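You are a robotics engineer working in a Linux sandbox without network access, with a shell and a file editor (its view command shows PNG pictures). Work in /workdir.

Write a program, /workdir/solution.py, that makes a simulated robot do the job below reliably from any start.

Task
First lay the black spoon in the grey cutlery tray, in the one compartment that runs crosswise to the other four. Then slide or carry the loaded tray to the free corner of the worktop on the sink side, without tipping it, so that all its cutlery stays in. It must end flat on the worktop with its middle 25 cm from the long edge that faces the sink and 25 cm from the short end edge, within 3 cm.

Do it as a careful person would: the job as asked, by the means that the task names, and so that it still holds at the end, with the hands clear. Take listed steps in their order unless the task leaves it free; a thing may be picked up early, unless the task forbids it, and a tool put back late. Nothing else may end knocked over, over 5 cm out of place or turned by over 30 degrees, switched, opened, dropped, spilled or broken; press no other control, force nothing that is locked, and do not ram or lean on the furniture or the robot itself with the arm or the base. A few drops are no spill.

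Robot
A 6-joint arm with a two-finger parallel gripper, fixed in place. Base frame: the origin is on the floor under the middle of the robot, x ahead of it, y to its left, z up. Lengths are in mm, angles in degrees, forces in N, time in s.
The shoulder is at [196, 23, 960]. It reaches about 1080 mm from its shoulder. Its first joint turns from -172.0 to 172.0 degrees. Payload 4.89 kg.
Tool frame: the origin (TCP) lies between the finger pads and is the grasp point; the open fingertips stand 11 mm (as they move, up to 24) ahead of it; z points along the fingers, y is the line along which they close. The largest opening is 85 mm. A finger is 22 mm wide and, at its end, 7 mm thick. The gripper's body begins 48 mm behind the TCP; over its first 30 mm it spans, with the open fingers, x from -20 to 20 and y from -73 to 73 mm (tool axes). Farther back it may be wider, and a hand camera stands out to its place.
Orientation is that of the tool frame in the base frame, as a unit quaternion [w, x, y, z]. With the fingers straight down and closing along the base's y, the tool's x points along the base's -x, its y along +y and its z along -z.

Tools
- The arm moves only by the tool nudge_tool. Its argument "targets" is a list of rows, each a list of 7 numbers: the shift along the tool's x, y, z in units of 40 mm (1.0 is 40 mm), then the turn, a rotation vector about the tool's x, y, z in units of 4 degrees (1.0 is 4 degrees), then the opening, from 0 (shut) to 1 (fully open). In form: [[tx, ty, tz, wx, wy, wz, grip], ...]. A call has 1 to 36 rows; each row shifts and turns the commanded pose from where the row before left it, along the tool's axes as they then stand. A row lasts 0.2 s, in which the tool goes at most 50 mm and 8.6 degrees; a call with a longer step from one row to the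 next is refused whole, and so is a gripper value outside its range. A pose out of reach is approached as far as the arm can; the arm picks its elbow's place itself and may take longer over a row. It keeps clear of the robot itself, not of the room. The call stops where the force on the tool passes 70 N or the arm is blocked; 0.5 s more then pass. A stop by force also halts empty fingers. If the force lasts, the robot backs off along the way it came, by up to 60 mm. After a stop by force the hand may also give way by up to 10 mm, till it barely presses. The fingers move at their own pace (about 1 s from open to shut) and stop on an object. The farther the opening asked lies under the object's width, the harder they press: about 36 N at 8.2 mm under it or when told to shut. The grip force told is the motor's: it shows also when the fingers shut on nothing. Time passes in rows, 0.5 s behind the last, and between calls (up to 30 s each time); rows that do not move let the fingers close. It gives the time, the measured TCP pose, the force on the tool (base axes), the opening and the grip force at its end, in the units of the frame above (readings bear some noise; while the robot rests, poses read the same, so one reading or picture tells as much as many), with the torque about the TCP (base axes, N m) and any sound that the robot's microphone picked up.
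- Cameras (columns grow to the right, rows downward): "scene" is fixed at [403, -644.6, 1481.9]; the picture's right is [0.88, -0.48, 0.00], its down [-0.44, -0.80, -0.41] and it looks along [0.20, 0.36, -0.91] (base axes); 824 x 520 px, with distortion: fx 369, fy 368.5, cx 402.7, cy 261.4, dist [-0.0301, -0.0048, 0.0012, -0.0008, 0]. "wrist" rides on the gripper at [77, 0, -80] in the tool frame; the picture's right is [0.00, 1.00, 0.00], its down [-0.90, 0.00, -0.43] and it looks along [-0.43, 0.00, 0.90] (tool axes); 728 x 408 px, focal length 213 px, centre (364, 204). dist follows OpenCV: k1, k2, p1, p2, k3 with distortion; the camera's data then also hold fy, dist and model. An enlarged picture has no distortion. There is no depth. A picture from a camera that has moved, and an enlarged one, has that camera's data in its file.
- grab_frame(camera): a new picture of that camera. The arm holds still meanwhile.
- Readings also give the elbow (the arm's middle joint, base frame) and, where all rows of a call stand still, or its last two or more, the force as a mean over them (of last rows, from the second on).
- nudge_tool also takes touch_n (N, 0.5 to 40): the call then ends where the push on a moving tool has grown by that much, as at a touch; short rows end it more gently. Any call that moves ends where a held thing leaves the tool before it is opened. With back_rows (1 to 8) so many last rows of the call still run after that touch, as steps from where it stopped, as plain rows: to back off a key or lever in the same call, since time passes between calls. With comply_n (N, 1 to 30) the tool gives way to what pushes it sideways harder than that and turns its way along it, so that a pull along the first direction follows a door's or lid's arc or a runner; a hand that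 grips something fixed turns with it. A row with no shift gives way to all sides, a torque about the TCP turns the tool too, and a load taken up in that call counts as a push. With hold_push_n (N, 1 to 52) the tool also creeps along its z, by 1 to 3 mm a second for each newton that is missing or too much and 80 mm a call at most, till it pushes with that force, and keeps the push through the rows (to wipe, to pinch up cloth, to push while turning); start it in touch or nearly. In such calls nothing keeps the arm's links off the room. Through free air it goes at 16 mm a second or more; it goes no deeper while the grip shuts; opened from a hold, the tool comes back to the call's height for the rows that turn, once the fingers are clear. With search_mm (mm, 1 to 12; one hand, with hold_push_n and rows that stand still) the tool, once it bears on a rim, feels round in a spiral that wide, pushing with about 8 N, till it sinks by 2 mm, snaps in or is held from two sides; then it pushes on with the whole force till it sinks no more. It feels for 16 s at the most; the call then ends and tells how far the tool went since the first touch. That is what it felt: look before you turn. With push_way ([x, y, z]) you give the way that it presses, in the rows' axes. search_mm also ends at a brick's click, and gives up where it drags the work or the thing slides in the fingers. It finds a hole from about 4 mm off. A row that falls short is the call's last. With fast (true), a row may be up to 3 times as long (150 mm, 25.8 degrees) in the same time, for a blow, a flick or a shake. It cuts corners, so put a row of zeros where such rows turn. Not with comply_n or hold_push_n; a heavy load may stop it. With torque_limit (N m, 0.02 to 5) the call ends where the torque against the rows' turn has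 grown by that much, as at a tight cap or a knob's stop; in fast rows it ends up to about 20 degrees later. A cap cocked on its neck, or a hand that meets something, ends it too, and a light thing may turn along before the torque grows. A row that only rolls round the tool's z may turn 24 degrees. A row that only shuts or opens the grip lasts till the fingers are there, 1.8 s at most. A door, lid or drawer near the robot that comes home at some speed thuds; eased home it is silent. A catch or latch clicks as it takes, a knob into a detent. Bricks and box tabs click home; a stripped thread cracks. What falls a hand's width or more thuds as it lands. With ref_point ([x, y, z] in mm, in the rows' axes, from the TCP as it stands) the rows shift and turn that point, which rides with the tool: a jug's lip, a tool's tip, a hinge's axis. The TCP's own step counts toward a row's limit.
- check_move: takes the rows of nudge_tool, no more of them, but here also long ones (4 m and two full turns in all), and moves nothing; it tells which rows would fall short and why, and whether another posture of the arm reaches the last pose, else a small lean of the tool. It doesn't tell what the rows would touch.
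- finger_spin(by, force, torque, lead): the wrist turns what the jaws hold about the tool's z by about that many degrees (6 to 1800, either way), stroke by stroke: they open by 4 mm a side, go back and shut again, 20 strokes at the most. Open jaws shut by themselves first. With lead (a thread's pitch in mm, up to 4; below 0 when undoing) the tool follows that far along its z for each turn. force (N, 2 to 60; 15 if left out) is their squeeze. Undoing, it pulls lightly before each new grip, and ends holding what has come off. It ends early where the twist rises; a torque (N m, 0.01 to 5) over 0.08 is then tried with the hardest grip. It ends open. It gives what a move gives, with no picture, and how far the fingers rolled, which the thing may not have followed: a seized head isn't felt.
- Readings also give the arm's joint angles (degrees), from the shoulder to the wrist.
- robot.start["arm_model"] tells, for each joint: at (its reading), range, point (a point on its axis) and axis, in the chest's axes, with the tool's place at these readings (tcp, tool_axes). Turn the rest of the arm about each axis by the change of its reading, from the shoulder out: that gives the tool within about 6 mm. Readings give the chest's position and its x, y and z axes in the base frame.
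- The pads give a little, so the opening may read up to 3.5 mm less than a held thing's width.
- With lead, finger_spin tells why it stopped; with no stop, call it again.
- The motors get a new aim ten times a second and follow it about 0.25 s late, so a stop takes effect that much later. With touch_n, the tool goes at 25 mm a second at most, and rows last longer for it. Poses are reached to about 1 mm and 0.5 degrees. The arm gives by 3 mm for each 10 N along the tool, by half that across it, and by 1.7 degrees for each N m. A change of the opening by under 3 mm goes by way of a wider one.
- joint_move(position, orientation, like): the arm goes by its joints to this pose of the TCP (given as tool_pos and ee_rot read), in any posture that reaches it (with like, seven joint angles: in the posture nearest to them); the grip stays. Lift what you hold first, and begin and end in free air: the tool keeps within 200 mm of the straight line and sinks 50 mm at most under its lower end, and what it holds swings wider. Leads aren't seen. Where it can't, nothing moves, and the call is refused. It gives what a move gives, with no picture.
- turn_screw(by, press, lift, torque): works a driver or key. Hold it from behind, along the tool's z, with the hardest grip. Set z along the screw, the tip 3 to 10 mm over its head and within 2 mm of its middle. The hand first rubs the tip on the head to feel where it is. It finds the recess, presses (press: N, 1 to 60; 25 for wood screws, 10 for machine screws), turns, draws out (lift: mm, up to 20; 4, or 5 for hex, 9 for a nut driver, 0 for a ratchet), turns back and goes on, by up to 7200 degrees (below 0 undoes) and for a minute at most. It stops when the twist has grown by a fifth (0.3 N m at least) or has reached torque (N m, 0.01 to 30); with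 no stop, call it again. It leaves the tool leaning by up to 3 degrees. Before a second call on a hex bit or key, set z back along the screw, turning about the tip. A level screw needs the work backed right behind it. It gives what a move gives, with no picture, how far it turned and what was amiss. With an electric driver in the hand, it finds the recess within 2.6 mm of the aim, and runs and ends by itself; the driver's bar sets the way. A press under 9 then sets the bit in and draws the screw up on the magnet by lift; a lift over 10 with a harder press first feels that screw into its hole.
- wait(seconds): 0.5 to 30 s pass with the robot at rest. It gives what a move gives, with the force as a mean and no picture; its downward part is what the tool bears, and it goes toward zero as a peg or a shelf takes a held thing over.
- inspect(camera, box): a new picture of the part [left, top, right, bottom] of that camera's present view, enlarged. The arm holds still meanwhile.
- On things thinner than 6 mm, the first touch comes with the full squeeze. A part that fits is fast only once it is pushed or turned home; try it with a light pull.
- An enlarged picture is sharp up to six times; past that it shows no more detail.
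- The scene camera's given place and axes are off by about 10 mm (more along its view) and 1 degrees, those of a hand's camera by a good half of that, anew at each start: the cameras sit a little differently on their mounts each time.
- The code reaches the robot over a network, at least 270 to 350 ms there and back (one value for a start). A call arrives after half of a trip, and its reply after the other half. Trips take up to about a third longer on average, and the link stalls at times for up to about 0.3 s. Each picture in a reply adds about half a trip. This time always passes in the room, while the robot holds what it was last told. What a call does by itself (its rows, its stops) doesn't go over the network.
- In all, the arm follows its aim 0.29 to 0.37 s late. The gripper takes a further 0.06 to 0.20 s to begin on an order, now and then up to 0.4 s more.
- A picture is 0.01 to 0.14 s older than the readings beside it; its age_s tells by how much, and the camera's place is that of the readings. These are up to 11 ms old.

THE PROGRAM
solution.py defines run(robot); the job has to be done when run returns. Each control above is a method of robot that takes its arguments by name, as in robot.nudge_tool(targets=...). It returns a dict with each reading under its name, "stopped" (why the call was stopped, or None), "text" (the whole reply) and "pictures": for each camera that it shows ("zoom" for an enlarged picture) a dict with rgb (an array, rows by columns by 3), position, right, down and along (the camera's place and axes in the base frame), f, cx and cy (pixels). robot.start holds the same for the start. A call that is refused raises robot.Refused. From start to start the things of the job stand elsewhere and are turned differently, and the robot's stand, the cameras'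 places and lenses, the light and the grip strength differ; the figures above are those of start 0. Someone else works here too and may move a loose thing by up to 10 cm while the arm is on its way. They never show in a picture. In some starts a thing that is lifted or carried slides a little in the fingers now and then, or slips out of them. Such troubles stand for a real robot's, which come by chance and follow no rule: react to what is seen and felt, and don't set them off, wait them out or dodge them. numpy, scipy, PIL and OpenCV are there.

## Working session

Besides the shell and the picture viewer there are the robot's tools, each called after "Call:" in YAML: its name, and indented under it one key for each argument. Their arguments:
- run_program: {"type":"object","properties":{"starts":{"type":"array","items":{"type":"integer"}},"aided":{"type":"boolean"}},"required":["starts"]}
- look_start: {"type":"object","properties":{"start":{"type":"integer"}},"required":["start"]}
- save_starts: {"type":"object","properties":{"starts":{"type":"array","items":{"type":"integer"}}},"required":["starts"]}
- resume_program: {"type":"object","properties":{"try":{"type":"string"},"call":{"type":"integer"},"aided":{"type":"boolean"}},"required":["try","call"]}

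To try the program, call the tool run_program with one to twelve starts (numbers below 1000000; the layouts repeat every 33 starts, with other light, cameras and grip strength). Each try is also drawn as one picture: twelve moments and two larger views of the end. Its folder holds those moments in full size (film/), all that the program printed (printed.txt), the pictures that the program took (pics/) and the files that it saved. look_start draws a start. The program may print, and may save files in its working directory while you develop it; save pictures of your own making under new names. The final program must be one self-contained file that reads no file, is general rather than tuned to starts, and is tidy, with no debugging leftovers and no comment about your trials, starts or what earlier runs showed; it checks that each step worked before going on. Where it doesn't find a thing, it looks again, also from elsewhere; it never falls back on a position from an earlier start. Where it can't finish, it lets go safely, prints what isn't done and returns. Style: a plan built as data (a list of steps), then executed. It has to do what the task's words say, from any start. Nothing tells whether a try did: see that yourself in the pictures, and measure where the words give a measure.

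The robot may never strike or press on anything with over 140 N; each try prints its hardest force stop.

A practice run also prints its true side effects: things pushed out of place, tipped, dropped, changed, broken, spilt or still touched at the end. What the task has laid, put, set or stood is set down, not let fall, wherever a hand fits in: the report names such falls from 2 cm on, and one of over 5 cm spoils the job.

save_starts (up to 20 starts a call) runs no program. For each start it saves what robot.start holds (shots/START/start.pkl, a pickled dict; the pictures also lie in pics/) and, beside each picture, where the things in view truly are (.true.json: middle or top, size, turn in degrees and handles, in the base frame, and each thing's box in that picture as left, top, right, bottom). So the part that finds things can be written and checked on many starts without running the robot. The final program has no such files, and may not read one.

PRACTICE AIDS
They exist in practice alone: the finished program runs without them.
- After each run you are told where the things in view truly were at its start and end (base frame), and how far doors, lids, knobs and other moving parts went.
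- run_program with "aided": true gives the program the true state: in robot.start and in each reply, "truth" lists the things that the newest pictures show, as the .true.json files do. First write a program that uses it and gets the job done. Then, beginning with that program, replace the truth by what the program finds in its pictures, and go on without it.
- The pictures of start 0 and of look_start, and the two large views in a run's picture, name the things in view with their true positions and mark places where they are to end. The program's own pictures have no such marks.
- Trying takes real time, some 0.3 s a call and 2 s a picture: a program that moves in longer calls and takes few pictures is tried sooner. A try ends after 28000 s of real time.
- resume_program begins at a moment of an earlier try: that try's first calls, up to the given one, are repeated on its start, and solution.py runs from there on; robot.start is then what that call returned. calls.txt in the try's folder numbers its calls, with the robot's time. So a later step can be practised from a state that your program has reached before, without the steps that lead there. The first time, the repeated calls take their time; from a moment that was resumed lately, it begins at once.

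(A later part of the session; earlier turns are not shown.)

```bash
cd /workdir; cat dev/p1_head.py dev/p2_vision.py
```

```text
"""Lay the black spoon in the cutlery tray, then slide the tray to the worktop's free corner.

Everything is found with the hand camera, by fitting the known outlines of the tray, the spoon
and the worktop's corner to its pictures. The robot stands in the aisle on the sink side, with
the worktop's free end to its left. Lengths are in mm, angles in degrees, forces in N.
"""
import copy
import itertools
from collections import Counter
from contextlib import suppress
from dataclasses import dataclass
from typing import Callable, Optional

import cv2
import numpy as np
from numpy.linalg import norm
from scipy.ndimage import gaussian_filter1d, maximum_filter
from scipy.optimize import least_squares
from scipy.spatial.transform import Rotation

UP = np.array([0.0, 0.0, 1.0])

# The goal, from the worktop's corner: x runs in from the long edge, y out over the end edge.
GOAL = np.array([250.0, -250.0, 0.0])
GOAL_TOLERANCE = 12.0

# The tray, from the middle of its underside; the crosswise compartment lies toward -y.
TRAY_HALF = np.array([145.0, 180.0])
RIM_WIDTH, WALL_WIDTH, RIM_HEIGHT = 7.5, 11.0, 50.0
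DIVIDERS_X, CROSS_DIVIDER_Y, DIVIDER_HEIGHT = (0.0, -68.0, 68.0), -105.5, 47.0
FLOOR_HEIGHT, CUTLERY_HEIGHT = 4.0, 26.0
COMPARTMENT = np.array([0.0, -139.0, FLOOR_HEIGHT])

# The spoon, from the surface under its middle; the bowl lies toward +x.
BOWL = np.array([73.5, 0.0, 11.0])
BOWL_RADII = np.array([27.5, 20.0])
HANDLE_X = (-101.0, -90.0, -70.0, -50.0, -30.0, -10.0, 10.0, 30.0, 46.0)
HANDLE_Z = (2.0, 3.0, 6.0, 10.0, 14.0, 17.5, 19.5, 16.0, 11.0)
HANDLE_HALF_WIDTH = (3.0, 5.3, 5.3, 4.6, 3.8, 3.2, 2.7, 2.6, 3.5)

# The arm and its hand.
SHOULDER = np.array([60.0, 0.0, 960.0])  # on the first joint's axis
WRIST_SIDE, WRIST_LINK, HAND_LENGTH = 134.0, 100.0, 242.0
LONGEST_STRETCH = 803.0  # shoulder to wrist, with the elbow still a little bent
WRIST_RANGE = 160.0
DOWNWARD = np.diag([-1.0, 1.0, -1.0])
FULL_OPENING, RELEASE_OPENING = 85.0, 16.0
FINGERTIP = np.array([0.0, 0.0, 24.0])
FINGER_OUT = (0.0, 7.0, 11.0, 18.0, 32.0, 60.0)  # a finger's outer side: so far from its pad ...
FINGER_UP = (0.0, 0.0, 34.0, 40.0, 43.0, 68.0)  # ... it is so far behind the tip
CAMERA = np.array([77.0, 0.0, -80.0])
SIGHT = np.array([-0.12, 0.0, 0.99])  # the middle of what the camera sees past the fingers
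FREE_ROWS = 220  # picture rows that the fingers never cover
MOUNT_SLACK = np.array([5.0, 5.0, 5.0, 0.5, 0.5, 0.5])

# How the hand moves: mm a row, and the lift that takes it and its load over the tray's rim.
TRAVEL, CARRY, CREEP = 45.0, 30.0, 4.0
LIFT = 70.0 * UP

# Where to look. The worktop's height only aims the first look; it is then felt.
USUAL_WORKTOP_HEIGHT = 900.0
CORNER_SPOTS = ((520.0, 240.0), (620.0, 240.0), (520.0, 400.0), (420.0, 100.0), (620.0, 60.0))
TRAY_SPOTS = ((280.0, -650.0), (160.0, -750.0), (400.0, -650.0), (250.0, -300.0), (250.0, -1000.0))
SPOON_SPOTS = ((170.0, -330.0), (340.0, -330.0), (250.0, 0.0), (80.0, -150.0), (170.0, -600.0),
               (340.0, -600.0), (420.0, 0.0), (250.0, 300.0))  # from the edge, and from the tray


class Setback(Exception):
    """A step did not work out."""


# ---------------------------------------------------------------- geometry

def turn(order, *angles):
    return Rotation.from_euler(order, angles, degrees=True).as_matrix().reshape(3, 3)


def twist(rotation_vector):
    return Rotation.from_rotvec(rotation_vector, degrees=True).as_matrix()


def heading(vector):
    return np.degrees(np.arctan2(vector[1], vector[0]))


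def nearest(angle, reference, period=360.0):
    return angle - period * round((angle - reference) / period)


def unit(vectors):
    return vectors / norm(vectors, axis=-1, keepdims=True)


@dataclass(frozen=True)
class Pose:
    """A frame: its origin, and its axes as the columns of a matrix."""
    origin: np.ndarray
    axes: np.ndarray

    @classmethod
    def level(cls, origin, yaw):
        return cls(np.asarray(origin, float), turn("z", yaw))

    @property
    def yaw(self):
        return heading(self.axes[:, 0])

    def world(self, points):
        return self.origin + np.asarray(points) @ self.axes.T

    def local(self, points):
        return (np.asarray(points) - self.origin) @ self.axes

    def shifted(self, by):
        return Pose(self.origin + by, self.axes)

    def flat_at(self, height):
        return Pose.level([*self.origin[:2], height], self.yaw)

    def carrying(self, inner):
        """The pose in the base frame of a frame given in this one."""
        return Pose(self.world(inner.origin), self.axes @ inner.axes)


# ---------------------------------------------------------------- seeing

class View:
    """A picture of the hand camera, with layers that hardly depend on the light."""

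    def __init__(self, picture, mount):
        self.picture = picture
        rgb = cv2.GaussianBlur(picture["rgb"].astype(np.float32), (0, 0), 0.6) + 8.0
        grey, log = rgb.mean(axis=2), np.log(rgb)
        bright = grey / cv2.GaussianBlur(grey, (0, 0), 8.0)
        blue = 3.0 * (log[..., 2] - log[..., 0])
        self.layers = {"light": log.mean(axis=2), "spoon": -bright, "worktop": blue,
                       "tray": bright - blue}
        self.told = Pose(np.asarray(picture["position"], float),
                         np.column_stack([picture[k] for k in ("right", "down", "along")]))
        self.camera = self.mounted(mount).camera

    def mounted(self, mount):
        """The same view, with the camera shifted and turned on its mount."""
        view = copy.copy(self)
        view.camera = self.told.carrying(Pose(mount[:3], twist(mount[3:])))
        return view

    def project(self, points):
        rays = self.camera.local(points)
        centre = np.array([self.picture["cx"], self.picture["cy"]]) - 0.5
        return self.picture["f"] * rays[..., :2] / np.maximum(rays[..., 2:], 1e-3) + centre

    def sample(self, layer, points):
        """The layer's values where these points show; NaN where they are out of sight."""
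        pixels = np.clip(self.project(points), -9.0, 9999.0).astype(np.float32)
        values = cv2.remap(self.layers[layer][:FREE_ROWS], pixels.reshape(-1, *pixels.shape[-2:]),
                           None, cv2.INTER_LINEAR, borderValue=np.nan)
        return values.reshape(pixels.shape[:-1])

    def plan_grid(self, height, yaw, cell, radius):
        """A level square grid of points under the camera, at that height."""
        ticks = np.arange(-radius, radius + cell / 2, cell)
        x, y = np.meshgrid(ticks, ticks, indexing="ij")
        under = Pose.level([*self.camera.origin[:2], height], yaw)
        return under.world(np.dstack([x, y, np.zeros_like(x)]))


@dataclass(frozen=True)
class Outline:
    """Short pieces of edge on a thing; across each, the layer falls along the normal."""
    layer: str
    points: np.ndarray
    normals: np.ndarray
    groups: np.ndarray  # each group of pieces has to match by itself
    piece: float
    least_fall: float
    far_side_only: bool  # a piece shows only where its normal points away from the camera


def straight_edges(layer, lines, piece=30.0):
    """An outline of lines (axis of the normal, its sign, place, from, to, height)."""
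    points, normals = [], []
    for axis, sign, place, start, end, height in lines:
        count = round((end - start) / piece)
        for along in start + (np.arange(count) + 0.5) * (end - start) / count:
            points.append([along, place, height] if axis else [place, along, height])
            normals.append(sign * np.eye(3)[axis])
    normals = np.array(normals)
    return Outline(layer, np.array(points), normals, normals[:, 0] != 0.0, piece, 0.04, True)


def tray_outline():
    rim, divider, half_thick = RIM_HEIGHT - 3.0, DIVIDER_HEIGHT - 2.5, 1.9  # edges are rounded
    lines = []
    for sign in (-1, 1):
        for axis in (0, 1):
            side = TRAY_HALF[1 - axis] - 18.0
            lines.append((axis, sign, sign * TRAY_HALF[axis], -side, side, rim))
            lines.append((axis, -sign, sign * (TRAY_HALF[axis] - RIM_WIDTH), -side, side, rim))
        lines += [(0, sign, x + sign * half_thick, -103.0, 165.0, divider) for x in DIVIDERS_X]
        lines.append((1, sign, CROSS_DIVIDER_Y + sign * half_thick, -135.0, 135.0, divider))
    return straight_edges("tray", lines)


def corner_outline():
    lines = [(0, -1, 0.0, -400.0, -40.0, -3.0), (1, 1, 0.0, 40.0, 400.0, -3.0)]
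    return straight_edges("worktop", lines)


def handle_points(x):
    x = np.asarray(x, float)
    return np.stack([x, np.zeros_like(x), np.interp(x, HANDLE_X, HANDLE_Z)], axis=-1)


def spoon_outline():
    x = np.arange(-88.0, 40.0, 11.0)
    across = np.interp(x, HANDLE_X, HANDLE_HALF_WIDTH)[:, None] * [0.0, 1.0, 0.0]
    around = np.radians(np.arange(-135.0, 136.0, 18.0))
    circle = np.column_stack([np.cos(around), np.sin(around), np.zeros_like(around)])
    points = np.vstack([handle_points(x) + across, handle_points(x) - across,
                        BOWL + circle * [*BOWL_RADII, 0.0], handle_points(HANDLE_X[:1])])
    normals = [unit(across), -unit(across), unit(circle / [*BOWL_RADII, 1.0]), [[-1.0, 0.0, 0.0]]]
    return Outline("spoon", points, np.vstack(normals), np.zeros(len(points)), 6.0, 0.06, False)


TRAY, CORNER, SPOON = tray_outline(), corner_outline(), spoon_outline()


@dataclass(frozen=True)
class Edges:
    """The pieces of an outline that are in sight in one view, and the edges found near them."""
    points: np.ndarray
    groups: np.ndarray
    pixels: np.ndarray
    normals: np.ndarray  # in the picture
    scale: np.ndarray  # pixels per mm across the edge
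    found: np.ndarray

    def misfit(self, view, pose):
        return np.sum((view.project(pose.world(self.points)) - self.pixels) * self.normals, axis=1)

    def match(self, view, pose):
        """The share of pieces that lie on an edge, in the worst group."""
        hit = self.found & (np.abs(self.misfit(view, pose)) < np.maximum(1.6, 2.8 * self.scale))
        groups = [hit[self.groups == group] for group in np.unique(self.groups)]
        return min((group.mean() for group in groups if len(group) >= 4), default=0.0)


def find_edges(view, outline, pose, reach):
    """Look for each piece's edge, up to `reach` either way from where the pose puts it."""
    points, normals = pose.world(outline.points), outline.normals @ pose.axes.T
    tangents = np.cross(pose.axes[:, 2], normals)
    offsets = np.arange(-reach - 2.0, reach + 2.1, 0.5)
    along = np.linspace(-0.45, 0.45, 13) * outline.piece
    patches = (points[:, None, None] + normals[:, None, None] * offsets[:, None, None]
               + tangents[:, None, None] * along[:, None])
    profiles = view.sample(outline.layer, patches).mean(axis=2)

    pixels = view.project(points)
    across = unit(view.project(points + tangents) - pixels + 1e-9) @ [[0.0, 1.0], [-1.0, 0.0]]
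    scale = np.abs(np.sum((view.project(points + normals) - pixels) * across, axis=1))
    seen = np.isfinite(profiles).all(axis=1) & (scale > 0.22)
    if outline.far_side_only:
        seen &= np.sum((points - view.camera.origin) * normals, axis=1) > 0.0

    fall = -2.0 * gaussian_filter1d(profiles[seen], 1.2, axis=1, order=1, mode="nearest")
    peak = np.argmax((fall * np.exp(-0.5 * (offsets / reach) ** 2))[:, 1:-1], axis=1) + 1
    before, top, after = (fall[np.arange(len(peak)), peak + k] for k in (-1, 0, 1))
    curve = np.minimum(before - 2.0 * top + after, -1e-6)
    offset = offsets[peak] + 0.5 * np.clip(0.5 * (before - after) / curve, -1.0, 1.0)
    return Edges(outline.points[seen], outline.groups[seen],
                 view.project(points[seen] + normals[seen] * offset[:, None]),
                 across[seen], scale[seen], top / scale[seen] > outline.least_fall)


@dataclass(frozen=True)
class Fit:
    pose: Pose
    mount: Optional[np.ndarray]
    seen: int  # pieces of the outline in sight
    match: float  # in the worst view

    @property
    def score(self):
        return self.seen * (2.0 * self.match - 1.0)

    def good(self, seen, match):
        return self.seen >= seen and self.match >= match


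def fit(views, outline, guess, slack, reaches=(9.0, 5.0, 3.0), mount=None):
    """Fit the outline's pose to the views, and with `mount` the camera's mount as well.

    The slack says how far x, y, z, yaw and pitch may be expected to stray from the guess.
    """
    slack = np.concatenate([slack, MOUNT_SLACK * (mount is not None)])
    free = slack > 0.0

    def unpack(amounts):
        change = np.zeros(len(slack))
        change[free] = amounts * slack[free]
        pose = Pose(guess.origin + change[:3], guess.axes @ turn("ZY", *change[3:5]))
        if mount is None:
            return pose, None, views
        return pose, mount + change[5:], [view.mounted(mount + change[5:]) for view in views]

    def residuals(amounts, edges):
        pose, _, posed = unpack(amounts)
        misfits = [e.misfit(view, pose)[e.found] for e, view in zip(edges, posed)]
        return np.concatenate([*misfits, 0.4 * amounts])

    amounts = np.zeros(free.sum())
    for reach in reaches:
        pose, _, posed = unpack(amounts)
        edges = [find_edges(view, outline, pose, reach) for view in posed]
        amounts = least_squares(residuals, amounts, args=(edges,), loss="cauchy",
                                f_scale=reach / 5.0, max_nfev=15).x

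    pose, new_mount, posed = unpack(amounts)
    edges = [find_edges(view, outline, pose, 5.0) for view in posed]
    return Fit(pose, new_mount, sum(len(e.points) for e in edges),
               min(e.match(view, pose) for e, view in zip(edges, posed)))


def strongest_peaks(image, spacing, count):
    peaks = map(tuple, np.argwhere((image == maximum_filter(image, spacing)) & (image > 0.0)))
    return sorted(peaks, key=lambda peak: -image[peak])[:count]


def straight_guesses(view, outline, height, yaws):
    """The level poses at that height where an outline of straight edges shows best."""
    cell, radius, margin = 4.0, 560.0, 110
    size = int(2 * radius / cell) + 1
    ticks = np.arange(size) - size // 2
    guesses = []
    for yaw in yaws:
        grid = view.plan_grid(height + outline.points[:, 2].mean(), yaw, cell, radius)
        plan = view.sample(outline.layer, grid)
        falls = {}
        for axis in (0, 1):
            away = np.expand_dims(np.sign(ticks), 1 - axis).astype(np.float32)
            fall = np.tanh(np.nan_to_num(-np.gradient(plan, axis=axis) * away) / 0.08)
            fall = cv2.blur(fall, (11, 1) if axis == 0 else (1, 11))
            fall = cv2.dilate(fall, np.ones((2, 1) if axis == 0 else (1, 2)))
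            for sign in (-1, 1):
                falls[axis, sign] = np.pad(fall * (away == sign), margin)
        score = np.zeros((size, size), np.float32)
        for point, normal in zip(outline.points, outline.normals):
            axis = int(abs(normal[1]))
            i, j = np.round(point[:2] / cell).astype(int) + margin
            score += falls[axis, int(normal[axis])][i:i + size, j:j + size]
        guesses += [(score[peak], Pose.level([*grid[peak][:2], height], yaw))
                    for peak in strongest_peaks(score, 5, 5)]
    return [pose for _, pose in sorted(guesses, key=lambda guess: -guess[0])[:14]]


def locate(view, outline, height, yaws, height_slack, expected):
    """Fit an outline of straight edges: where it is expected, or else wherever it shows best."""
    slack = [30.0, 30.0, height_slack, 5.0, 0.0]
    fits = [fit([view], outline, expected.flat_at(height), slack)] if expected else []
    if not (fits and fits[0].good(17, 0.87)):
        fits += [fit([view], outline, guess, slack)
                 for guess in straight_guesses(view, outline, height, yaws)]
    return max(fits, key=lambda found: found.score, default=Fit(expected, None, 0, 0.0))


def spoon_guesses(view, height):
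    """Level poses at that height where a dark bowl has a dark line running from it."""
    cell = 3.0
    grid = view.plan_grid(height + BOWL[2], 0.0, cell, 600.0)
    plan = -view.sample("light", grid)
    inside = cv2.blur(np.nan_to_num(plan, nan=-9.0), (7, 7))
    outside = cv2.blur(np.nan_to_num(plan, nan=0.0), (3, 3))
    ring = [np.roll(outside, np.round(turn("z", a)[:2, 0] * 36.0 / cell).astype(int), (0, 1))
            for a in range(0, 360, 30)]
    blobs = inside - np.sort(ring, axis=0)[-4] - 0.25

    line = handle_points(np.arange(-85.0, 36.0, 8.0)) - BOWL
    strip = line[:, None] + np.array([-11.0, -2.0, 0.0, 2.0, 11.0])[:, None] * [0.0, 1.0, 0.0]
    yaws = np.arange(0.0, 360.0, 2.0)
    strips = np.array([strip @ turn("z", yaw).T for yaw in yaws])
    guesses = []
    for peak in strongest_peaks(blobs, 13, 8):
        dark = -view.sample("light", grid[peak] + strips)
        ridge = dark[..., 1:4].max(axis=-1) - np.maximum(dark[..., 0], dark[..., 4])
        score = np.clip(np.nan_to_num(ridge), -0.2, 0.6).mean(axis=1)
        if score.max() > 0.08:
            bowl = Pose.level(grid[peak], yaws[np.argmax(score)])
            guesses.append(Pose(bowl.world(-BOWL), bowl.axes))
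    return guesses


def spoon_contrast(view, pose):
    """How much darker than its surroundings a spoon there is, along most of its outline."""
    depth = np.where(SPOON.points[:, :1] > HANDLE_X[-1], 5.0, np.abs(SPOON.points[:, 1:2]))
    inside, outside = (view.sample("light", pose.world(SPOON.points + SPOON.normals * out))
                       for out in (-depth, 6.0))
    steps = (outside - inside)[np.isfinite(outside - inside)]
    return np.percentile(steps, 25) if len(steps) else 0.0


def sight_spoon(view, height):
    """The black spoon's pose, taken as lying level at that height; None if it does not show."""
    fits = [fit([view], SPOON, guess, [15.0, 15.0, 0.0, 8.0, 0.0])
            for guess in spoon_guesses(view, height)]
    fits = [f for f in fits if f.good(25, 0.65) and spoon_contrast(view, f.pose) > 0.42]
    return max(fits, key=lambda found: found.score).pose if fits else None
```

```bash
cd /workdir; cat dev/p3_arm.py dev/p4_job.py
```

```text
# ---------------------------------------------------------------- moving

def bearing(tool):
    """The first joint's angle for this pose of the tool."""
    wrist = tool.world(-HAND_LENGTH * UP) - SHOULDER
    return heading(wrist) - np.degrees(np.arcsin(min(1.0, WRIST_SIDE / norm(wrist[:2]))))


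def tool_axes(yaw, lean):
    """Fingers down, turned by the yaw, then leant by a level rotation vector."""
    return twist(lean) @ turn("z", yaw) @ DOWNWARD


def attitude(tool):
    """The tool's yaw, counted the way that the last joint can turn, and its lean."""
    axis = np.cross(-UP, tool.axes[:, 2])
    lean = axis * np.degrees(np.arcsin(min(1.0, norm(axis)))) / max(norm(axis), 1e-9)
    return nearest(heading(-twist(-lean) @ tool.axes[:, 0]), bearing(tool)), lean


def in_reach(tool):
    side = turn("z", bearing(tool))[:, 1]
    link = unit(np.cross(tool.axes[:, 2], side))
    wrist = tool.world(-HAND_LENGTH * UP) - WRIST_SIDE * side - WRIST_LINK * link
    return (norm(wrist - SHOULDER) < LONGEST_STRETCH
            and abs(attitude(tool)[0] - bearing(tool)) < WRIST_RANGE)


def aim(point, target, yaw, lean=np.zeros(3)):
    """A pose that puts a point of the tool at the target, leant outward as far as reach needs."""
    outward = np.cross(unit((target - SHOULDER) * [1.0, 1.0, 0.0]), UP)
    for extra in range(0, 50, 2):
        axes = tool_axes(yaw, lean + extra * outward)
        tool = Pose(target - axes @ point, axes)
        if in_reach(tool):
            return tool
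    raise Setback("the place is out of reach")


class Hand:
    """The gripper, moved along straight lines in the base frame."""

    def __init__(self, robot):
        self.robot, self.readings, self.opening = robot, robot.start, FULL_OPENING

    @property
    def pose(self):
        w, x, y, z = self.readings["ee_rot"]
        return Pose(np.array(self.readings["tool_pos"], float),
                    Rotation.from_quat([x, y, z, w]).as_matrix())

    @property
    def tip(self):
        return self.pose.world(FINGERTIP)

    @property
    def holding(self):
        return self.opening == 0.0 and self.readings["width"] > 1.2

    def send(self, steps, **options):
        rows = [[*map(float, step), self.opening / FULL_OPENING] for step in steps]
        self.readings = self.robot.nudge_tool(targets=rows, **options)
        return self.readings["stopped"]

    def fingers(self, opening):
        self.opening = opening
        self.send(np.zeros((3, 6)))

    def pinch(self, thing):
        self.fingers(0.0)
        if not self.holding or self.readings["width"] > 11.0:
            raise Setback(f"the fingers shut to {self.readings['width']} mm, not on the {thing}")

    def move(self, goal, pace=TRAVEL, touch=None):
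        """Go straight to the goal; with `touch`, stop at that force. Tells the way left to go."""
        start = self.pose
        (yaw, lean), (goal_yaw, goal_lean) = attitude(start), attitude(goal)
        shift = goal.origin - start.origin
        swing = abs(goal_yaw - yaw) + norm(goal_lean - lean)
        count = int(max(norm(shift), 5.5 * swing) / pace) + 1
        axes = [tool_axes(yaw + part * (goal_yaw - yaw), lean + part * (goal_lean - lean))
                for part in np.linspace(0.0, 1.0, count + 1)]
        steps = [[*(shift / count) @ a / 40.0,
                  *Rotation.from_matrix(a.T @ b).as_rotvec(degrees=True) / 4.0]
                 for a, b in zip(axes, axes[1:])] + [np.zeros(6)] * 2
        options = {"touch_n": touch} if touch else {}
        for part in np.array_split(steps, len(steps) // 36 + 1):
            stopped = self.send(part, **options)
            if stopped:
                break
        left = norm(goal.origin - self.pose.origin)
        if stopped and "as much as was asked" not in stopped:
            raise Setback(stopped)
        if not stopped and left > 15.0:
            raise Setback(f"the arm fell {left:.0f} mm short")
        return left

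    def settle_at(self, goal, pace=TRAVEL):
        if self.move(goal, pace) > 0.7:
            self.move(goal, pace)

    def rise_to(self, height):
        if self.tip[2] < height - 5.0:
            above = np.array([*self.tip[:2], height])
            self.move(aim(FINGERTIP, above, *attitude(self.pose)), CARRY / 2.0)


# ---------------------------------------------------------------- choosing a grip

def hand_underside(opening):
    """Points on the lower sides of the fingers and of the camera, in the tool's frame."""
    x, side, out = (grid.ravel() for grid in np.meshgrid((-11.0, 0.0, 11.0), (-1, 1), range(61)))
    behind = np.interp(out, FINGER_OUT, FINGER_UP)
    fingers = FINGERTIP + np.column_stack([x, side * (opening / 2.0 + out), -behind])
    camera = CAMERA + list(itertools.product(range(-15, 16, 10), range(-20, 21, 5), [10]))
    return np.vstack([fingers, camera])


def inside_tray(points):
    """How far points in the tray's frame lie inside its outer rim; below 0 outside."""
    return np.min(TRAY_HALF - np.abs(points[..., :2]), axis=-1)


def headroom(tool, opening, tray, margin=2.5):
    """How much lower the hand could go before it meets the tray or the worktop."""
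    points = tray.local(tool.world(hand_underside(opening)))
    x, y, z = points.T
    inside, lengthwise = inside_tray(points), y > CROSS_DIVIDER_Y
    from_divider = np.where(lengthwise, np.abs(x[:, None] - DIVIDERS_X).min(axis=1), np.inf)
    from_divider = np.minimum(from_divider, np.abs(y - CROSS_DIVIDER_Y))
    heights = np.select(
        [inside < -margin, inside < WALL_WIDTH + margin, from_divider < 2.0 + margin, lengthwise],
        [0.0, RIM_HEIGHT + 2.0, DIVIDER_HEIGHT + 2.0, CUTLERY_HEIGHT], FLOOR_HEIGHT)
    return np.min(z - heights)


@dataclass(frozen=True)
class Grasp:
    """A way to take the spoon by its handle."""
    along: float
    tip_height: float
    opening: float
    pitch: float = 0.0
    roll: float = 0.0
    flip: float = 0.0

    def cost(self, wanted):
        return (0.3 * abs(self.along - wanted.along) + abs(self.tip_height - wanted.tip_height)
                + 0.3 * abs(self.opening - wanted.opening) + 0.02 * self.pitch ** 2
                + 0.1 * self.roll ** 2)

    def on(self, spoon, held=False):
        """The tool's pose on the spoon. Once held, the handle lies square to the pads."""
        axes = turn("XYZ", 0.0 if held else self.roll, self.pitch, self.flip) @ DOWNWARD
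        handle = handle_points(self.along)
        depth = handle[2] - self.tip_height
        return spoon.carrying(Pose(handle + axes @ (depth * UP - FINGERTIP), axes))

    def laying(self, tray):
        """The tool's poses in reach that lay the spoon in the compartment, with room to open."""
        for yaw in (0.0, 180.0):
            tool = self.on(tray.carrying(Pose.level(COMPARTMENT, yaw)), held=True)
            short = max(0.0, -headroom(tool, RELEASE_OPENING, tray))
            if short < 16.0 and in_reach(tool.shifted(LIFT)):
                yield tool.shifted(short * UP)


GRASPS = [Grasp(*way) for way in itertools.product(
    (5.0, -10.0, 20.0, -25.0), (8.0, 12.0, 4.0, 1.0), (30.0, 20.0), range(-36, 37, 6),
    (0.0, -5.0, 5.0, -10.0, 10.0, -17.0, 17.0, -25.0, 25.0), (0.0, 180.0))]
WANTED_GRASPS = (Grasp(5.0, 8.0, 30.0), Grasp(5.0, 1.0, 30.0), Grasp(-25.0, 4.0, 20.0),
                 Grasp(20.0, 1.0, 20.0))  # each new attempt takes the next one


# ---------------------------------------------------------------- what is known

class Job:
    """The hand, and what it has found out so far."""

    def __init__(self, robot):
        self.robot, self.hand = robot, Hand(robot)
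        self.mount = np.zeros(6)
        self.level = USUAL_WORKTOP_HEIGHT
        self.corner = self.tray = self.spoon = None
        self.grasp, self.attempts = None, 0
        self.taken_from = None  # the tool's pose where the spoon in it was lifted

    def view(self):
        return View(self.robot.grab_frame(camera="wrist")["pictures"]["wrist"], self.mount)

    def look(self, spot, distance, yaw, above=0.0):
        target = np.array([spot[0], spot[1], self.level + above])
        self.hand.move(aim(CAMERA + distance * SIGHT, target, yaw))
        return self.view()

    def confirm(self, outline, pose, thing):
        """The thing's pose as it shows from here, provided that it has stayed where it was."""
        found = fit([self.view()], outline, pose, [3.0, 3.0, 0.0, 1.5, 0.0], (6.0, 4.0, 3.0))
        if not found.good(6, 0.6) or norm(found.pose.origin - pose.origin) > 9.0:
            raise Setback(f"the {thing} does not show where it was")
        return found.pose

    def rise(self):
        self.hand.rise_to(self.level + LIFT[2] + 5.0)

    def spoon_in_compartment(self):
        points = self.tray.local(self.spoon.world(SPOON.points))
        return bool(np.all((inside_tray(points) > 0.0) & (points[:, 1] < CROSS_DIVIDER_Y + 4.0)
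                           & (points[:, 2] < RIM_HEIGHT - 10.0)))


# ---------------------------------------------------------------- the steps

def find_corner(job, height_slack=0.0):
    spots = [job.corner.world([170.0, -110.0, 0.0])] if job.corner else []
    for spot in [*spots, *CORNER_SPOTS]:
        view = job.look(spot, 460.0, 90.0)
        found = locate(view, CORNER, job.level, range(-30, 31, 3), height_slack, job.corner)
        if found.good(17, 0.85):
            job.corner = found.pose
            return
    raise Setback("no corner shows")


def feel_worktop(job):
    """Touch the bare worktop near the corner with the fingertips."""
    hand = job.hand
    hand.fingers(0.0)
    above = aim(FINGERTIP, job.corner.world([130.0, -120.0, 60.0]), 0.0)
    hand.move(above)
    if hand.move(above.shifted(-120.0 * UP), CREEP, touch=3.0) < 3.0:
        raise Setback("the fingertips met nothing")
    job.level = hand.tip[2]
    job.rise()


def find_tray(job):
    """Find the tray, and measure it in a view from over its middle."""
    spots = [job.tray] if job.tray else []
    for spot in spots + [job.corner.carrying(Pose.level([x, y, 0.0], 0.0)) for x, y in TRAY_SPOTS]:
        for _ in range(3):
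            view = job.look(spot.origin, 400.0, nearest(spot.yaw, 0.0, 180.0), RIM_HEIGHT)
            found = locate(view, TRAY, job.level, range(0, 360, 3), 8.0, job.tray)
            if not found.good(22, 0.6):
                break
            if found.good(56, 0.8) and norm((found.pose.origin - spot.origin)[:2]) < 40.0:
                job.tray = found.pose.flat_at(job.level)
                return
            spot = found.pose
    raise Setback("no tray shows")


def calibrate(job):
    """Work out how the camera sits on its mount, from views of the tray from several sides."""
    views = [job.look(job.tray.origin, distance, yaw, RIM_HEIGHT)
             for distance, yaw in ((400.0, 0.0), (400.0, -100.0), (220.0, 0.0), (400.0, 80.0))]
    found = fit(views, TRAY, job.tray, [20.0, 20.0, 0.0, 3.0, 0.0], (14.0, 9.0, 5.0, 3.0), job.mount)
    if not found.good(150, 0.7):
        raise Setback("the views of the tray do not agree")
    job.mount, job.tray = found.mount, found.pose


def measure_spoon(job, rough):
    """The spoon's pose from two close views, which also tell whether it lies on something."""
    side = rough.axes[:, 1] * (1.0 if rough.local(job.tray.origin)[1] < 0.0 else -1.0)
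    yaw = nearest(rough.yaw, heading(rough.origin), 180.0)
    views = [job.look(rough.origin + offset * side, 300.0, yaw) for offset in (65.0, 0.0)]
    guesses = [sight_spoon(views[1], job.level + height) for height in (0.0, 22.0, 45.0)]
    fits = [fit(views, SPOON, guess, [15.0, 15.0, 15.0, 5.0, 10.0]) for guess in guesses if guess]
    found = max(fits, key=lambda found: found.score, default=None)
    if not found or not found.good(50, 0.6):
        return None
    surface = job.level + FLOOR_HEIGHT * (inside_tray(job.tray.local(found.pose.origin)) > WALL_WIDTH)
    if found.pose.origin[2] > surface + 10.0:
        return found.pose
    return fit(views, SPOON, found.pose.flat_at(surface), [15.0, 15.0, 0.0, 5.0, 0.0]).pose


def find_spoon(job):
    beside_tray = job.corner.local(job.tray.origin)[1]
    spots = [job.spoon.origin] if job.spoon else []
    for spot in spots + [job.corner.world([x, beside_tray + y, 0.0]) for x, y in SPOON_SPOTS]:
        with suppress(Setback):
            rough = sight_spoon(job.look(spot, 400.0, 0.0), job.level)
            spoon = rough and measure_spoon(job, rough)
            if spoon:
                job.spoon = spoon
                return
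    raise Setback("no black spoon shows")


def spoon_is_against_tray(job):
    """Whether the spoon lies on the worktop with no room for a finger between it and the tray."""
    middle = job.tray.local(job.spoon.origin)
    return middle[2] < 1.0 and inside_tray(middle) > -32.0


def draw_spoon_clear(job):
    """Set the shut fingertips into the spoon's bowl and draw it away from the tray."""
    hand = job.hand
    middle = job.tray.local(job.spoon.origin)
    axis = np.argmax(np.abs(middle[:2]) - TRAY_HALF)
    away = job.tray.axes[:, axis] * np.sign(middle[axis])
    bowl, pull = job.spoon.world(BOWL) + LIFT, 60.0 * away
    farther = max(bowl, bowl + pull, key=lambda point: norm(point - SHOULDER))
    yaw = nearest(heading(away), heading(bowl), 180.0)
    above = aim(FINGERTIP, farther, yaw, 15.0 * np.cross(UP, away)).shifted(bowl - farther)
    hand.fingers(0.0)
    hand.settle_at(above)
    if hand.move(above.shifted(-LIFT - BOWL[2] * UP), CREEP, touch=3.0) > 25.0:
        raise Setback("the fingertips met something above the spoon")
    hand.move(hand.pose.shifted(pull - 0.5 * UP), CREEP, touch=10.0)
    job.rise()
    find_spoon(job)
    if spoon_is_against_tray(job):
        raise Setback("the spoon still lies against the tray")


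def choose_grasp(job):
    """Choose the best grip that has room and reach; a spoon that fell into place may stay there."""
    wanted = WANTED_GRASPS[job.attempts % len(WANTED_GRASPS)]
    in_place = job.spoon_in_compartment()

    def cost(grasp):
        return grasp.cost(wanted) + abs(nearest(job.spoon.yaw + grasp.flip, 0.0)) / 180.0

    def feasible(grasp):
        tool = grasp.on(job.spoon)
        return (in_reach(tool.shifted(LIFT)) and headroom(tool, grasp.opening, job.tray) > 0.5
                and any(grasp.laying(job.tray)))

    job.grasp = None
    if not (in_place and job.attempts >= len(WANTED_GRASPS)):
        job.grasp = next(filter(feasible, sorted(GRASPS, key=cost)), None)
    if not (job.grasp or in_place):
        raise Setback("no grip on it has room and reach")


def has_grasp(job):
    return job.grasp is not None


def grip_spoon(job):
    hand = job.hand
    hand.fingers(job.grasp.opening)
    hand.move(job.grasp.on(job.spoon).shifted(LIFT))
    job.spoon = job.confirm(SPOON, job.spoon, "spoon")
    tool = job.grasp.on(job.spoon)
    hand.settle_at(tool.shifted(LIFT))
    job.attempts += 1
    if hand.move(tool, CREEP, touch=3.0) > 5.0:
        raise Setback("the fingers met something on the way down")
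    job.confirm(SPOON, job.spoon, "spoon")
    hand.pinch("spoon")


def laying_pose(job):
    yaw, _ = attitude(job.hand.pose)
    tool = min(job.grasp.laying(job.tray), key=lambda t: abs(attitude(t)[0] - yaw), default=None)
    if not tool:
        raise Setback("the compartment is out of reach")
    return tool


def carry_spoon(job):
    """Lift the spoon and bring it alongside the compartment, still over the worktop."""
    hand = job.hand
    job.taken_from = hand.pose
    hand.move(job.taken_from.shifted(LIFT), CARRY / 2.0)
    if not job.spoon_in_compartment():
        above = laying_pose(job).shifted(LIFT)
        aside = [above.shifted(job.tray.axes @ [x, -90.0, 0.0]) for x in (0.0, -40.0, -80.0)]
        hand.move(next(filter(in_reach, aside), above), CARRY)
    if not hand.holding:
        raise Setback("the spoon is no longer in the hand")


def lay_spoon(job):
    hand = job.hand
    tool = laying_pose(job)
    hand.move(tool.shifted(LIFT), CARRY)
    if hand.move(tool, CREEP, touch=7.0) > 12.0:
        raise Setback("the spoon met something above the compartment's floor")
    hand.fingers(RELEASE_OPENING)
    job.taken_from = None
    job.rise()


def check_spoon(job):
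    find_tray(job)
    job.spoon = job.tray.carrying(Pose.level(COMPARTMENT, 0.0))
    find_spoon(job)
    if not job.spoon_in_compartment():
        raise Setback("it lies elsewhere")


def tray_route(job):
    """The tray's poses on its way: square and at its distance from the long edge, then home."""
    yaw = nearest(job.corner.yaw, job.tray.yaw, 90.0)
    beside = job.corner.local(job.tray.origin)[1]
    return [Pose.level(job.corner.world([GOAL[0], y, 0.0]), yaw) for y in (beside, GOAL[1])]


def grip_tray(job):
    """Pinch a lengthwise divider from above, over the cutlery."""
    hand = job.hand
    height = DIVIDER_HEIGHT - 15.0 + FINGERTIP[2]
    grips = [Pose(np.array([x, y, height]), tool_axes(yaw, np.zeros(3)))
             for yaw in (90.0, -90.0) for y in (-20.0, 60.0) for x in DIVIDERS_X]
    grips = [grip for grip in grips if all(in_reach(tray.carrying(grip).shifted(0.8 * LIFT))
                                           for tray in [job.tray, *tray_route(job)])]
    if not grips:
        raise Setback("the tray is out of reach")
    hand.fingers(26.0)
    hand.move(job.tray.carrying(grips[0]).shifted(0.8 * LIFT))
    job.tray = job.confirm(TRAY, job.tray, "tray")
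    tool = job.tray.carrying(grips[0])
    hand.settle_at(tool.shifted(0.8 * LIFT))
    if hand.move(tool, CREEP, touch=3.0) > 5.0:
        raise Setback("the fingers met something on the way down")
    job.confirm(TRAY, job.tray, "tray")
    hand.pinch("divider")


def slide_tray(job):
    hand = job.hand
    grip = Pose(job.tray.local(hand.pose.origin), job.tray.axes.T @ hand.pose.axes)
    for tray in tray_route(job):
        if hand.move(tray.carrying(grip), CREEP, touch=25.0) > 10.0:
            raise Setback("something held the tray back")
        if not hand.holding:
            raise Setback("the tray is no longer in the hand")
        job.tray = tray
    hand.fingers(26.0)
    job.rise()


def check_tray(job):
    find_tray(job)
    place = job.corner.local(job.tray.origin)
    print(f"The tray's middle is {place[0]:.0f} mm from the long edge "
          f"and {-place[1]:.0f} mm from the end edge.")
    if norm((place - GOAL)[:2]) > GOAL_TOLERANCE:
        raise Setback("that is too far from its place")


def let_go(job):
    """Put a lifted spoon back where it was taken from, open the hand and lift it clear."""
    hand, failures = job.hand, (Setback, job.robot.Refused)
    if hand.holding and job.taken_from:
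        with suppress(*failures):
            job.rise()
            hand.move(job.taken_from.shifted(LIFT), CARRY)
            hand.move(job.taken_from, CREEP, touch=4.0)
    job.taken_from = None
    with suppress(*failures):
        if hand.holding:
            hand.fingers(max(RELEASE_OPENING, hand.readings["width"] + 8.0))
        job.rise()


# ---------------------------------------------------------------- the plan

@dataclass(frozen=True)
class Step:
    name: str
    action: Callable
    retry_from: Optional[str] = None  # the step to go back to after a setback; else this one
    tries: int = 3
    when: Callable = lambda job: True
    optional: bool = False  # the job goes on without it once its tries are used up


PLAN = [
    Step("find the worktop's free corner", find_corner),
    Step("feel the worktop's height", feel_worktop, "find the worktop's free corner"),
    Step("find the tray", find_tray),
    Step("calibrate the hand camera", calibrate, "find the tray"),
    Step("measure the corner", find_corner),
    Step("measure the tray", find_tray),
    Step("find the spoon", find_spoon, "measure the tray"),
    Step("draw the spoon clear of the tray", draw_spoon_clear, "measure the tray",
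         when=spoon_is_against_tray, optional=True),
    Step("choose a grip on the spoon", choose_grasp, "measure the tray"),
    Step("grip the spoon", grip_spoon, "measure the tray", 8, when=has_grasp),
    Step("carry the spoon to the tray", carry_spoon, "measure the tray", 8, when=has_grasp),
    Step("lay the spoon in the compartment", lay_spoon, "measure the tray", 6, when=has_grasp),
    Step("see the spoon in the compartment", check_spoon, "measure the tray"),
    Step("look at the tray again", find_tray),
    Step("grip the tray", grip_tray, "look at the tray again", 5),
    Step("slide the tray to the corner", slide_tray, "look at the tray again", 5),
    Step("see the tray in its place", check_tray, "look at the tray again", 4),
    Step("see the spoon still in the compartment", check_spoon, "measure the tray", 2),
]


def run(robot):
    job, setbacks = Job(robot), Counter()
    names = [step.name for step in PLAN]
    index = 0
    while index < len(PLAN):
        step = PLAN[index]
        try:
            if setbacks[step.name] < step.tries and step.when(job):
                step.action(job)
            index += 1
        except (Setback, robot.Refused) as reason:
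            print(f"Could not {step.name}: {reason}")
            let_go(job)
            setbacks[step.name] += 1
            if setbacks[step.name] >= step.tries and not step.optional:
                print("Not done:", "; ".join(names[index:]))
                return
            index = names.index(step.retry_from or step.name)
    print("Done: the spoon lies in the crosswise compartment and the tray stands at the corner.")
```

```bash
cd /workdir; cat dev/build.sh dev/tail.py dev/drop.py dev/tr.sh dev/ov.py dev/data.py; ls runs | tail -30
```

```text
#!/bin/bash
cd /workdir; cat dev/p1_head.py dev/p2_vision.py dev/p3_arm.py dev/p4_job.py > dev/core.py
cat dev/core.py "$@" > solution.py; python -c "import ast;ast.parse(open('solution.py').read())"; wc -l solution.py


# ======== development tracing (not part of the final program)
import json as _json, time as _time, sys as _sys
np.set_printoptions(precision=1, suppress=True, linewidth=200)
_T = {}; _log = []; _jobs = []
def _tr(*a):
    with open('trace.txt', 'a') as f: _print(*a, file=f)
_print = print
def print(*a, **k):
    _print(*a, **k); _tr('>>>', *a)
def _err(outline, pose):
    try:
        if outline is SPOON:
            t = _T['black spoon']; return np.r_[pose.origin - [*t['centre'][:2], t['foot_top_z'][0]], nearest(pose.yaw - t['yaw'], 0), t['tilt']]
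        if outline is TRAY:
            t = _T['cutlery tray']; return np.r_[pose.origin - [*t['centre'][:2], 914], nearest(pose.yaw - t['yaw'] + 180, 0)]
        w = _T['peninsula worktop']['top']; return np.r_[pose.origin - [w[0] - 415, w[1] + 770, 914], pose.yaw]
    except KeyError:
        return np.r_[pose.origin, pose.yaw]
def _nm(o): return 'spoon' if o is SPOON else 'tray' if o is TRAY else 'corner'
def _view(self):
    r = self.robot.grab_frame(camera='wrist')
    for t in r.get('truth', []): _T[t['name']] = t
    f = _sys._getframe(1); names = []
    while f and f.f_code.co_name != 'run': names.append(f.f_code.co_name); f = f.f_back
    _log.append(dict(name=[n for n in names if not n.startswith(('_', '<'))][-1], stack=names, truth=dict(_T), mount=list(self.mount), level=float(self.level), width=self.hand.readings['width']))
    _json.dump(_log, open('log.json', 'w'))
    return View(r['pictures']['wrist'], self.mount)
Job.view = _view
_fit = fit
def fit(views, outline, guess, slack, *a, **k):
    f = _fit(views, outline, guess, slack, *a, **k)
    caller = _sys._getframe(1).f_code.co_name
    if caller in ('confirm', 'calibrate', 'measure_spoon') or len(views) > 1:
        _tr('   #%d' % (len(_log) - 1), caller, _nm(outline), _err(outline, f.pose), f.seen, round(f.match, 2), 'shift', round(norm(f.pose.origin - guess.origin), 1), f.mount if f.mount is not None else '')
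    return f
_locate = locate
def locate(view, outline, *a):
    f = _locate(view, outline, *a); _tr('   #%d' % (len(_log) - 1), 'locate', _nm(outline), f.pose and _err(outline, f.pose), f.seen, round(f.match, 2)); return f
_sight = sight_spoon
def sight_spoon(view, h):
    p = _sight(view, h)
    if _sys._getframe(1).f_code.co_name == 'find_spoon' or not p: _tr('   #%d' % (len(_log) - 1), 'sight', p and (_err(SPOON, p), round(float(spoon_contrast(view, p)), 2)))
    return p
_move = Hand.move
def _mv(self, goal, pace=TRAVEL, touch=None):
    try:
        return _move(self, goal, pace, touch)
    finally:
        r = self.readings; e = self.pose.origin - goal.origin
        if touch or r['stopped'] or norm(e) > 6:
            _tr('   move', goal.origin, 'err', e, 'F', r['contact_force'], 'w', r['width'], 't', r['t'], (r['stopped'] or '')[:40])
Hand.move = _mv
_send = Hand.send
def _sd(self, steps, **o):
    s = _send(self, steps, **o)
    if o.get('touch_n', 0) > 20: _tr('      slide', self.readings['tool_pos'], self.readings['contact_force'])
    return s
Hand.send = _sd
def _wrap(step):
    def _act(job):
        _tr(step.name, 't', job.hand.readings['t'])
        step.action(job)
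        if step.action is choose_grasp: _tr('   ', job.grasp)
        if step.action is feel_worktop: _tr('    level', job.level)
        if step.action in (grip_spoon, grip_tray): _tr('    width', job.hand.readings['width'])
    return Step(step.name, _act, step.retry_from, step.tries, step.when, step.optional)
PLAN[:] = map(_wrap, PLAN)

# ======== practice only: let the spoon go in an awkward place once
_LAY = np.array([[672.0, -284.0], [589.0, -252.0], [518.0, -255.0], [579.0, -377.0], [663.0, -257.0], [579.0, -273.0], [664.0, -224.0], [440.0, -474.0], [557.0, -264.0], [564.0, -200.0], [669.0, -377.0], [613.0, -393.0], [654.0, -222.0], [619.0, -324.0], [654.0, -287.0], [679.0, -366.0], [483.0, -296.0], [726.0, -262.0], [588.0, -226.0], [767.0, -314.0], [621.0, -182.0], [721.0, -303.0], [667.0, -278.0], [613.0, -274.0], [585.0, -243.0], [619.0, -331.0], [667.0, -197.0], [751.0, -232.0], [554.0, -309.0], [551.0, -300.0], [639.0, -234.0], [657.0, -349.0], [717.0, -298.0]])
_CASES = {2: (-176, 0, 70), 5: (-176, 20, 70), 6: (-150, 50, 70), 8: (-105, 0, 70), 9: (-190, 35, 70), 12: (-165, 12, 70),
          13: (-186, 0, 70), 14: (-160, 0, 70), 16: (-120, 8, 70), 18: (-215, 80, 70), 20: (-180, -15, 70), 23: (-130, -25, 70)}
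_dropped = []
def _drop(job):
    if _dropped: return
    _dropped.append(1)
    y, yaw, h = _CASES[int(np.argmin(norm(_LAY - job.tray.origin[:2], axis=1)))]
    flip = 0.0 if abs(nearest(job.grasp.on(job.tray.carrying(Pose.level(COMPARTMENT, 0.)), True).yaw - laying_pose(job).yaw, 0)) < 90 else 180.0
    job.hand.move(job.grasp.on(job.tray.carrying(Pose.level([0, y, 4 + h], yaw + flip)), True), CARRY)
    job.hand.fingers(50.0)
    raise Setback('practice drop')
PLAN.insert([s.name for s in PLAN].index('lay the spoon in the compartment'), Step('drop', _drop, 'measure the tray', 5, has_grasp))
#!/bin/bash
# tr.sh RUN [from-pattern] [to-pattern]
sed -n "/${2:-^}/,\$p" /workdir/runs/$1/trace.txt | awk -v to="${3:-NEVERMATCH}" '$0~to{exit}1' | sed -E 's/ +/ /g; s/array//; s/stopped in row [0-9]+: //; s/\.0([],)])/\1/g; s/measure_spoon spoon/ms/; s/; the commanded.*//' | cut -c1-125
"""overlay: ov.py run outline cols scale idx..."""
import sys; sys.path.insert(0,'dev')
from core import *
from data import load; from sheet import sheet
def truth_pose(e,name):
    T=e['truth']
    if name=='tray': t=T['cutlery tray']; return Pose.level([*t['centre'][:2],914],t['yaw']-180)
    if name=='spoon': t=T['black spoon']; return Pose.level([*t['centre'][:2],t['foot_top_z'][0]],t['yaw'])
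    w=T['peninsula worktop']['top']; return Pose.level([w[0]-415,w[1]+770,914],0)
def overlay(v,o,pose,S=2,layer=False):
    im=v.picture['rgb'][:240]
    if layer:
        l=v.layers[o.layer][:240]; lo,hi=np.percentile(l,[2,99]); im=np.dstack([np.uint8(np.clip((l-lo)/(hi-lo),0,1)*255)]*3)
    im=cv2.resize(im,None,fx=S,fy=S,interpolation=cv2.INTER_CUBIC)
    e=find_edges(v,o,pose,5.); m=e.misfit(v,pose); hit=e.found&(np.abs(m)<np.maximum(1.3,2.2*e.scale))
    for p,q,h,f in zip(v.project(pose.world(e.points)),e.pixels,hit,e.found):
        P=tuple(np.int32(np.round((p+.5)*S-.5))); Q=tuple(np.int32(np.round((q+.5)*S-.5)))
        cv2.circle(im,P,2,(0,255,0) if h else (255,0,0) if f else (255,0,255),-1)
        if f and not h: cv2.circle(im,Q,2,(255,255,0),-1)
    return im
if __name__=='__main__':
    L=load('runs/'+sys.argv[1]); o=dict(tray=TRAY,spoon=SPOON,corner=CORNER)[sys.argv[2]]; ims=[]
    for i in sys.argv[5:]:
        e=L[int(i)]; v=View(e['pic'],np.array(L[-1]['mount'])); f=fit([v],o,truth_pose(e,sys.argv[2]),[5,5,0,2,0],(4,3))
        print(i,e['name'],f.seen,round(f.match,2))
        ims+=[overlay(v,o,f.pose)[:,300:1156],overlay(v,o,f.pose,layer=True)[:,300:1156]]
    sheet(ims,int(sys.argv[3]),'dev/m.png',float(sys.argv[4]))
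import json,glob,cv2,numpy as np
def load(run):
    L=json.load(open(run+'/log.json'))
    fs=sorted(glob.glob(run+'/pics/*_wrist.png'))[1:]
    assert len(fs)>=len(L),(run,len(fs),len(L))
    for e,f in zip(L,fs):
        p=json.load(open(f[:-4]+'.json'))
        for k in('position','right','down','along'): p[k]=np.array(p[k])
        p['rgb']=cv2.imread(f)[:,:,::-1].copy(); e['pic']=p; e['file']=f
    return L
004_start0
005_start0
006_start0
007_start1
007_start10
007_start15
007_start17
007_start19
007_start2
007_start22
007_start3
007_start4
007_start7
008_start0
009_start0
009_start19
010_start0
011_start1
011_start15
011_start17
011_start19
011_start22
011_start7
012_start15
013_start12
013_start2
013_start5
013_start6
013_start8
013_start9
```

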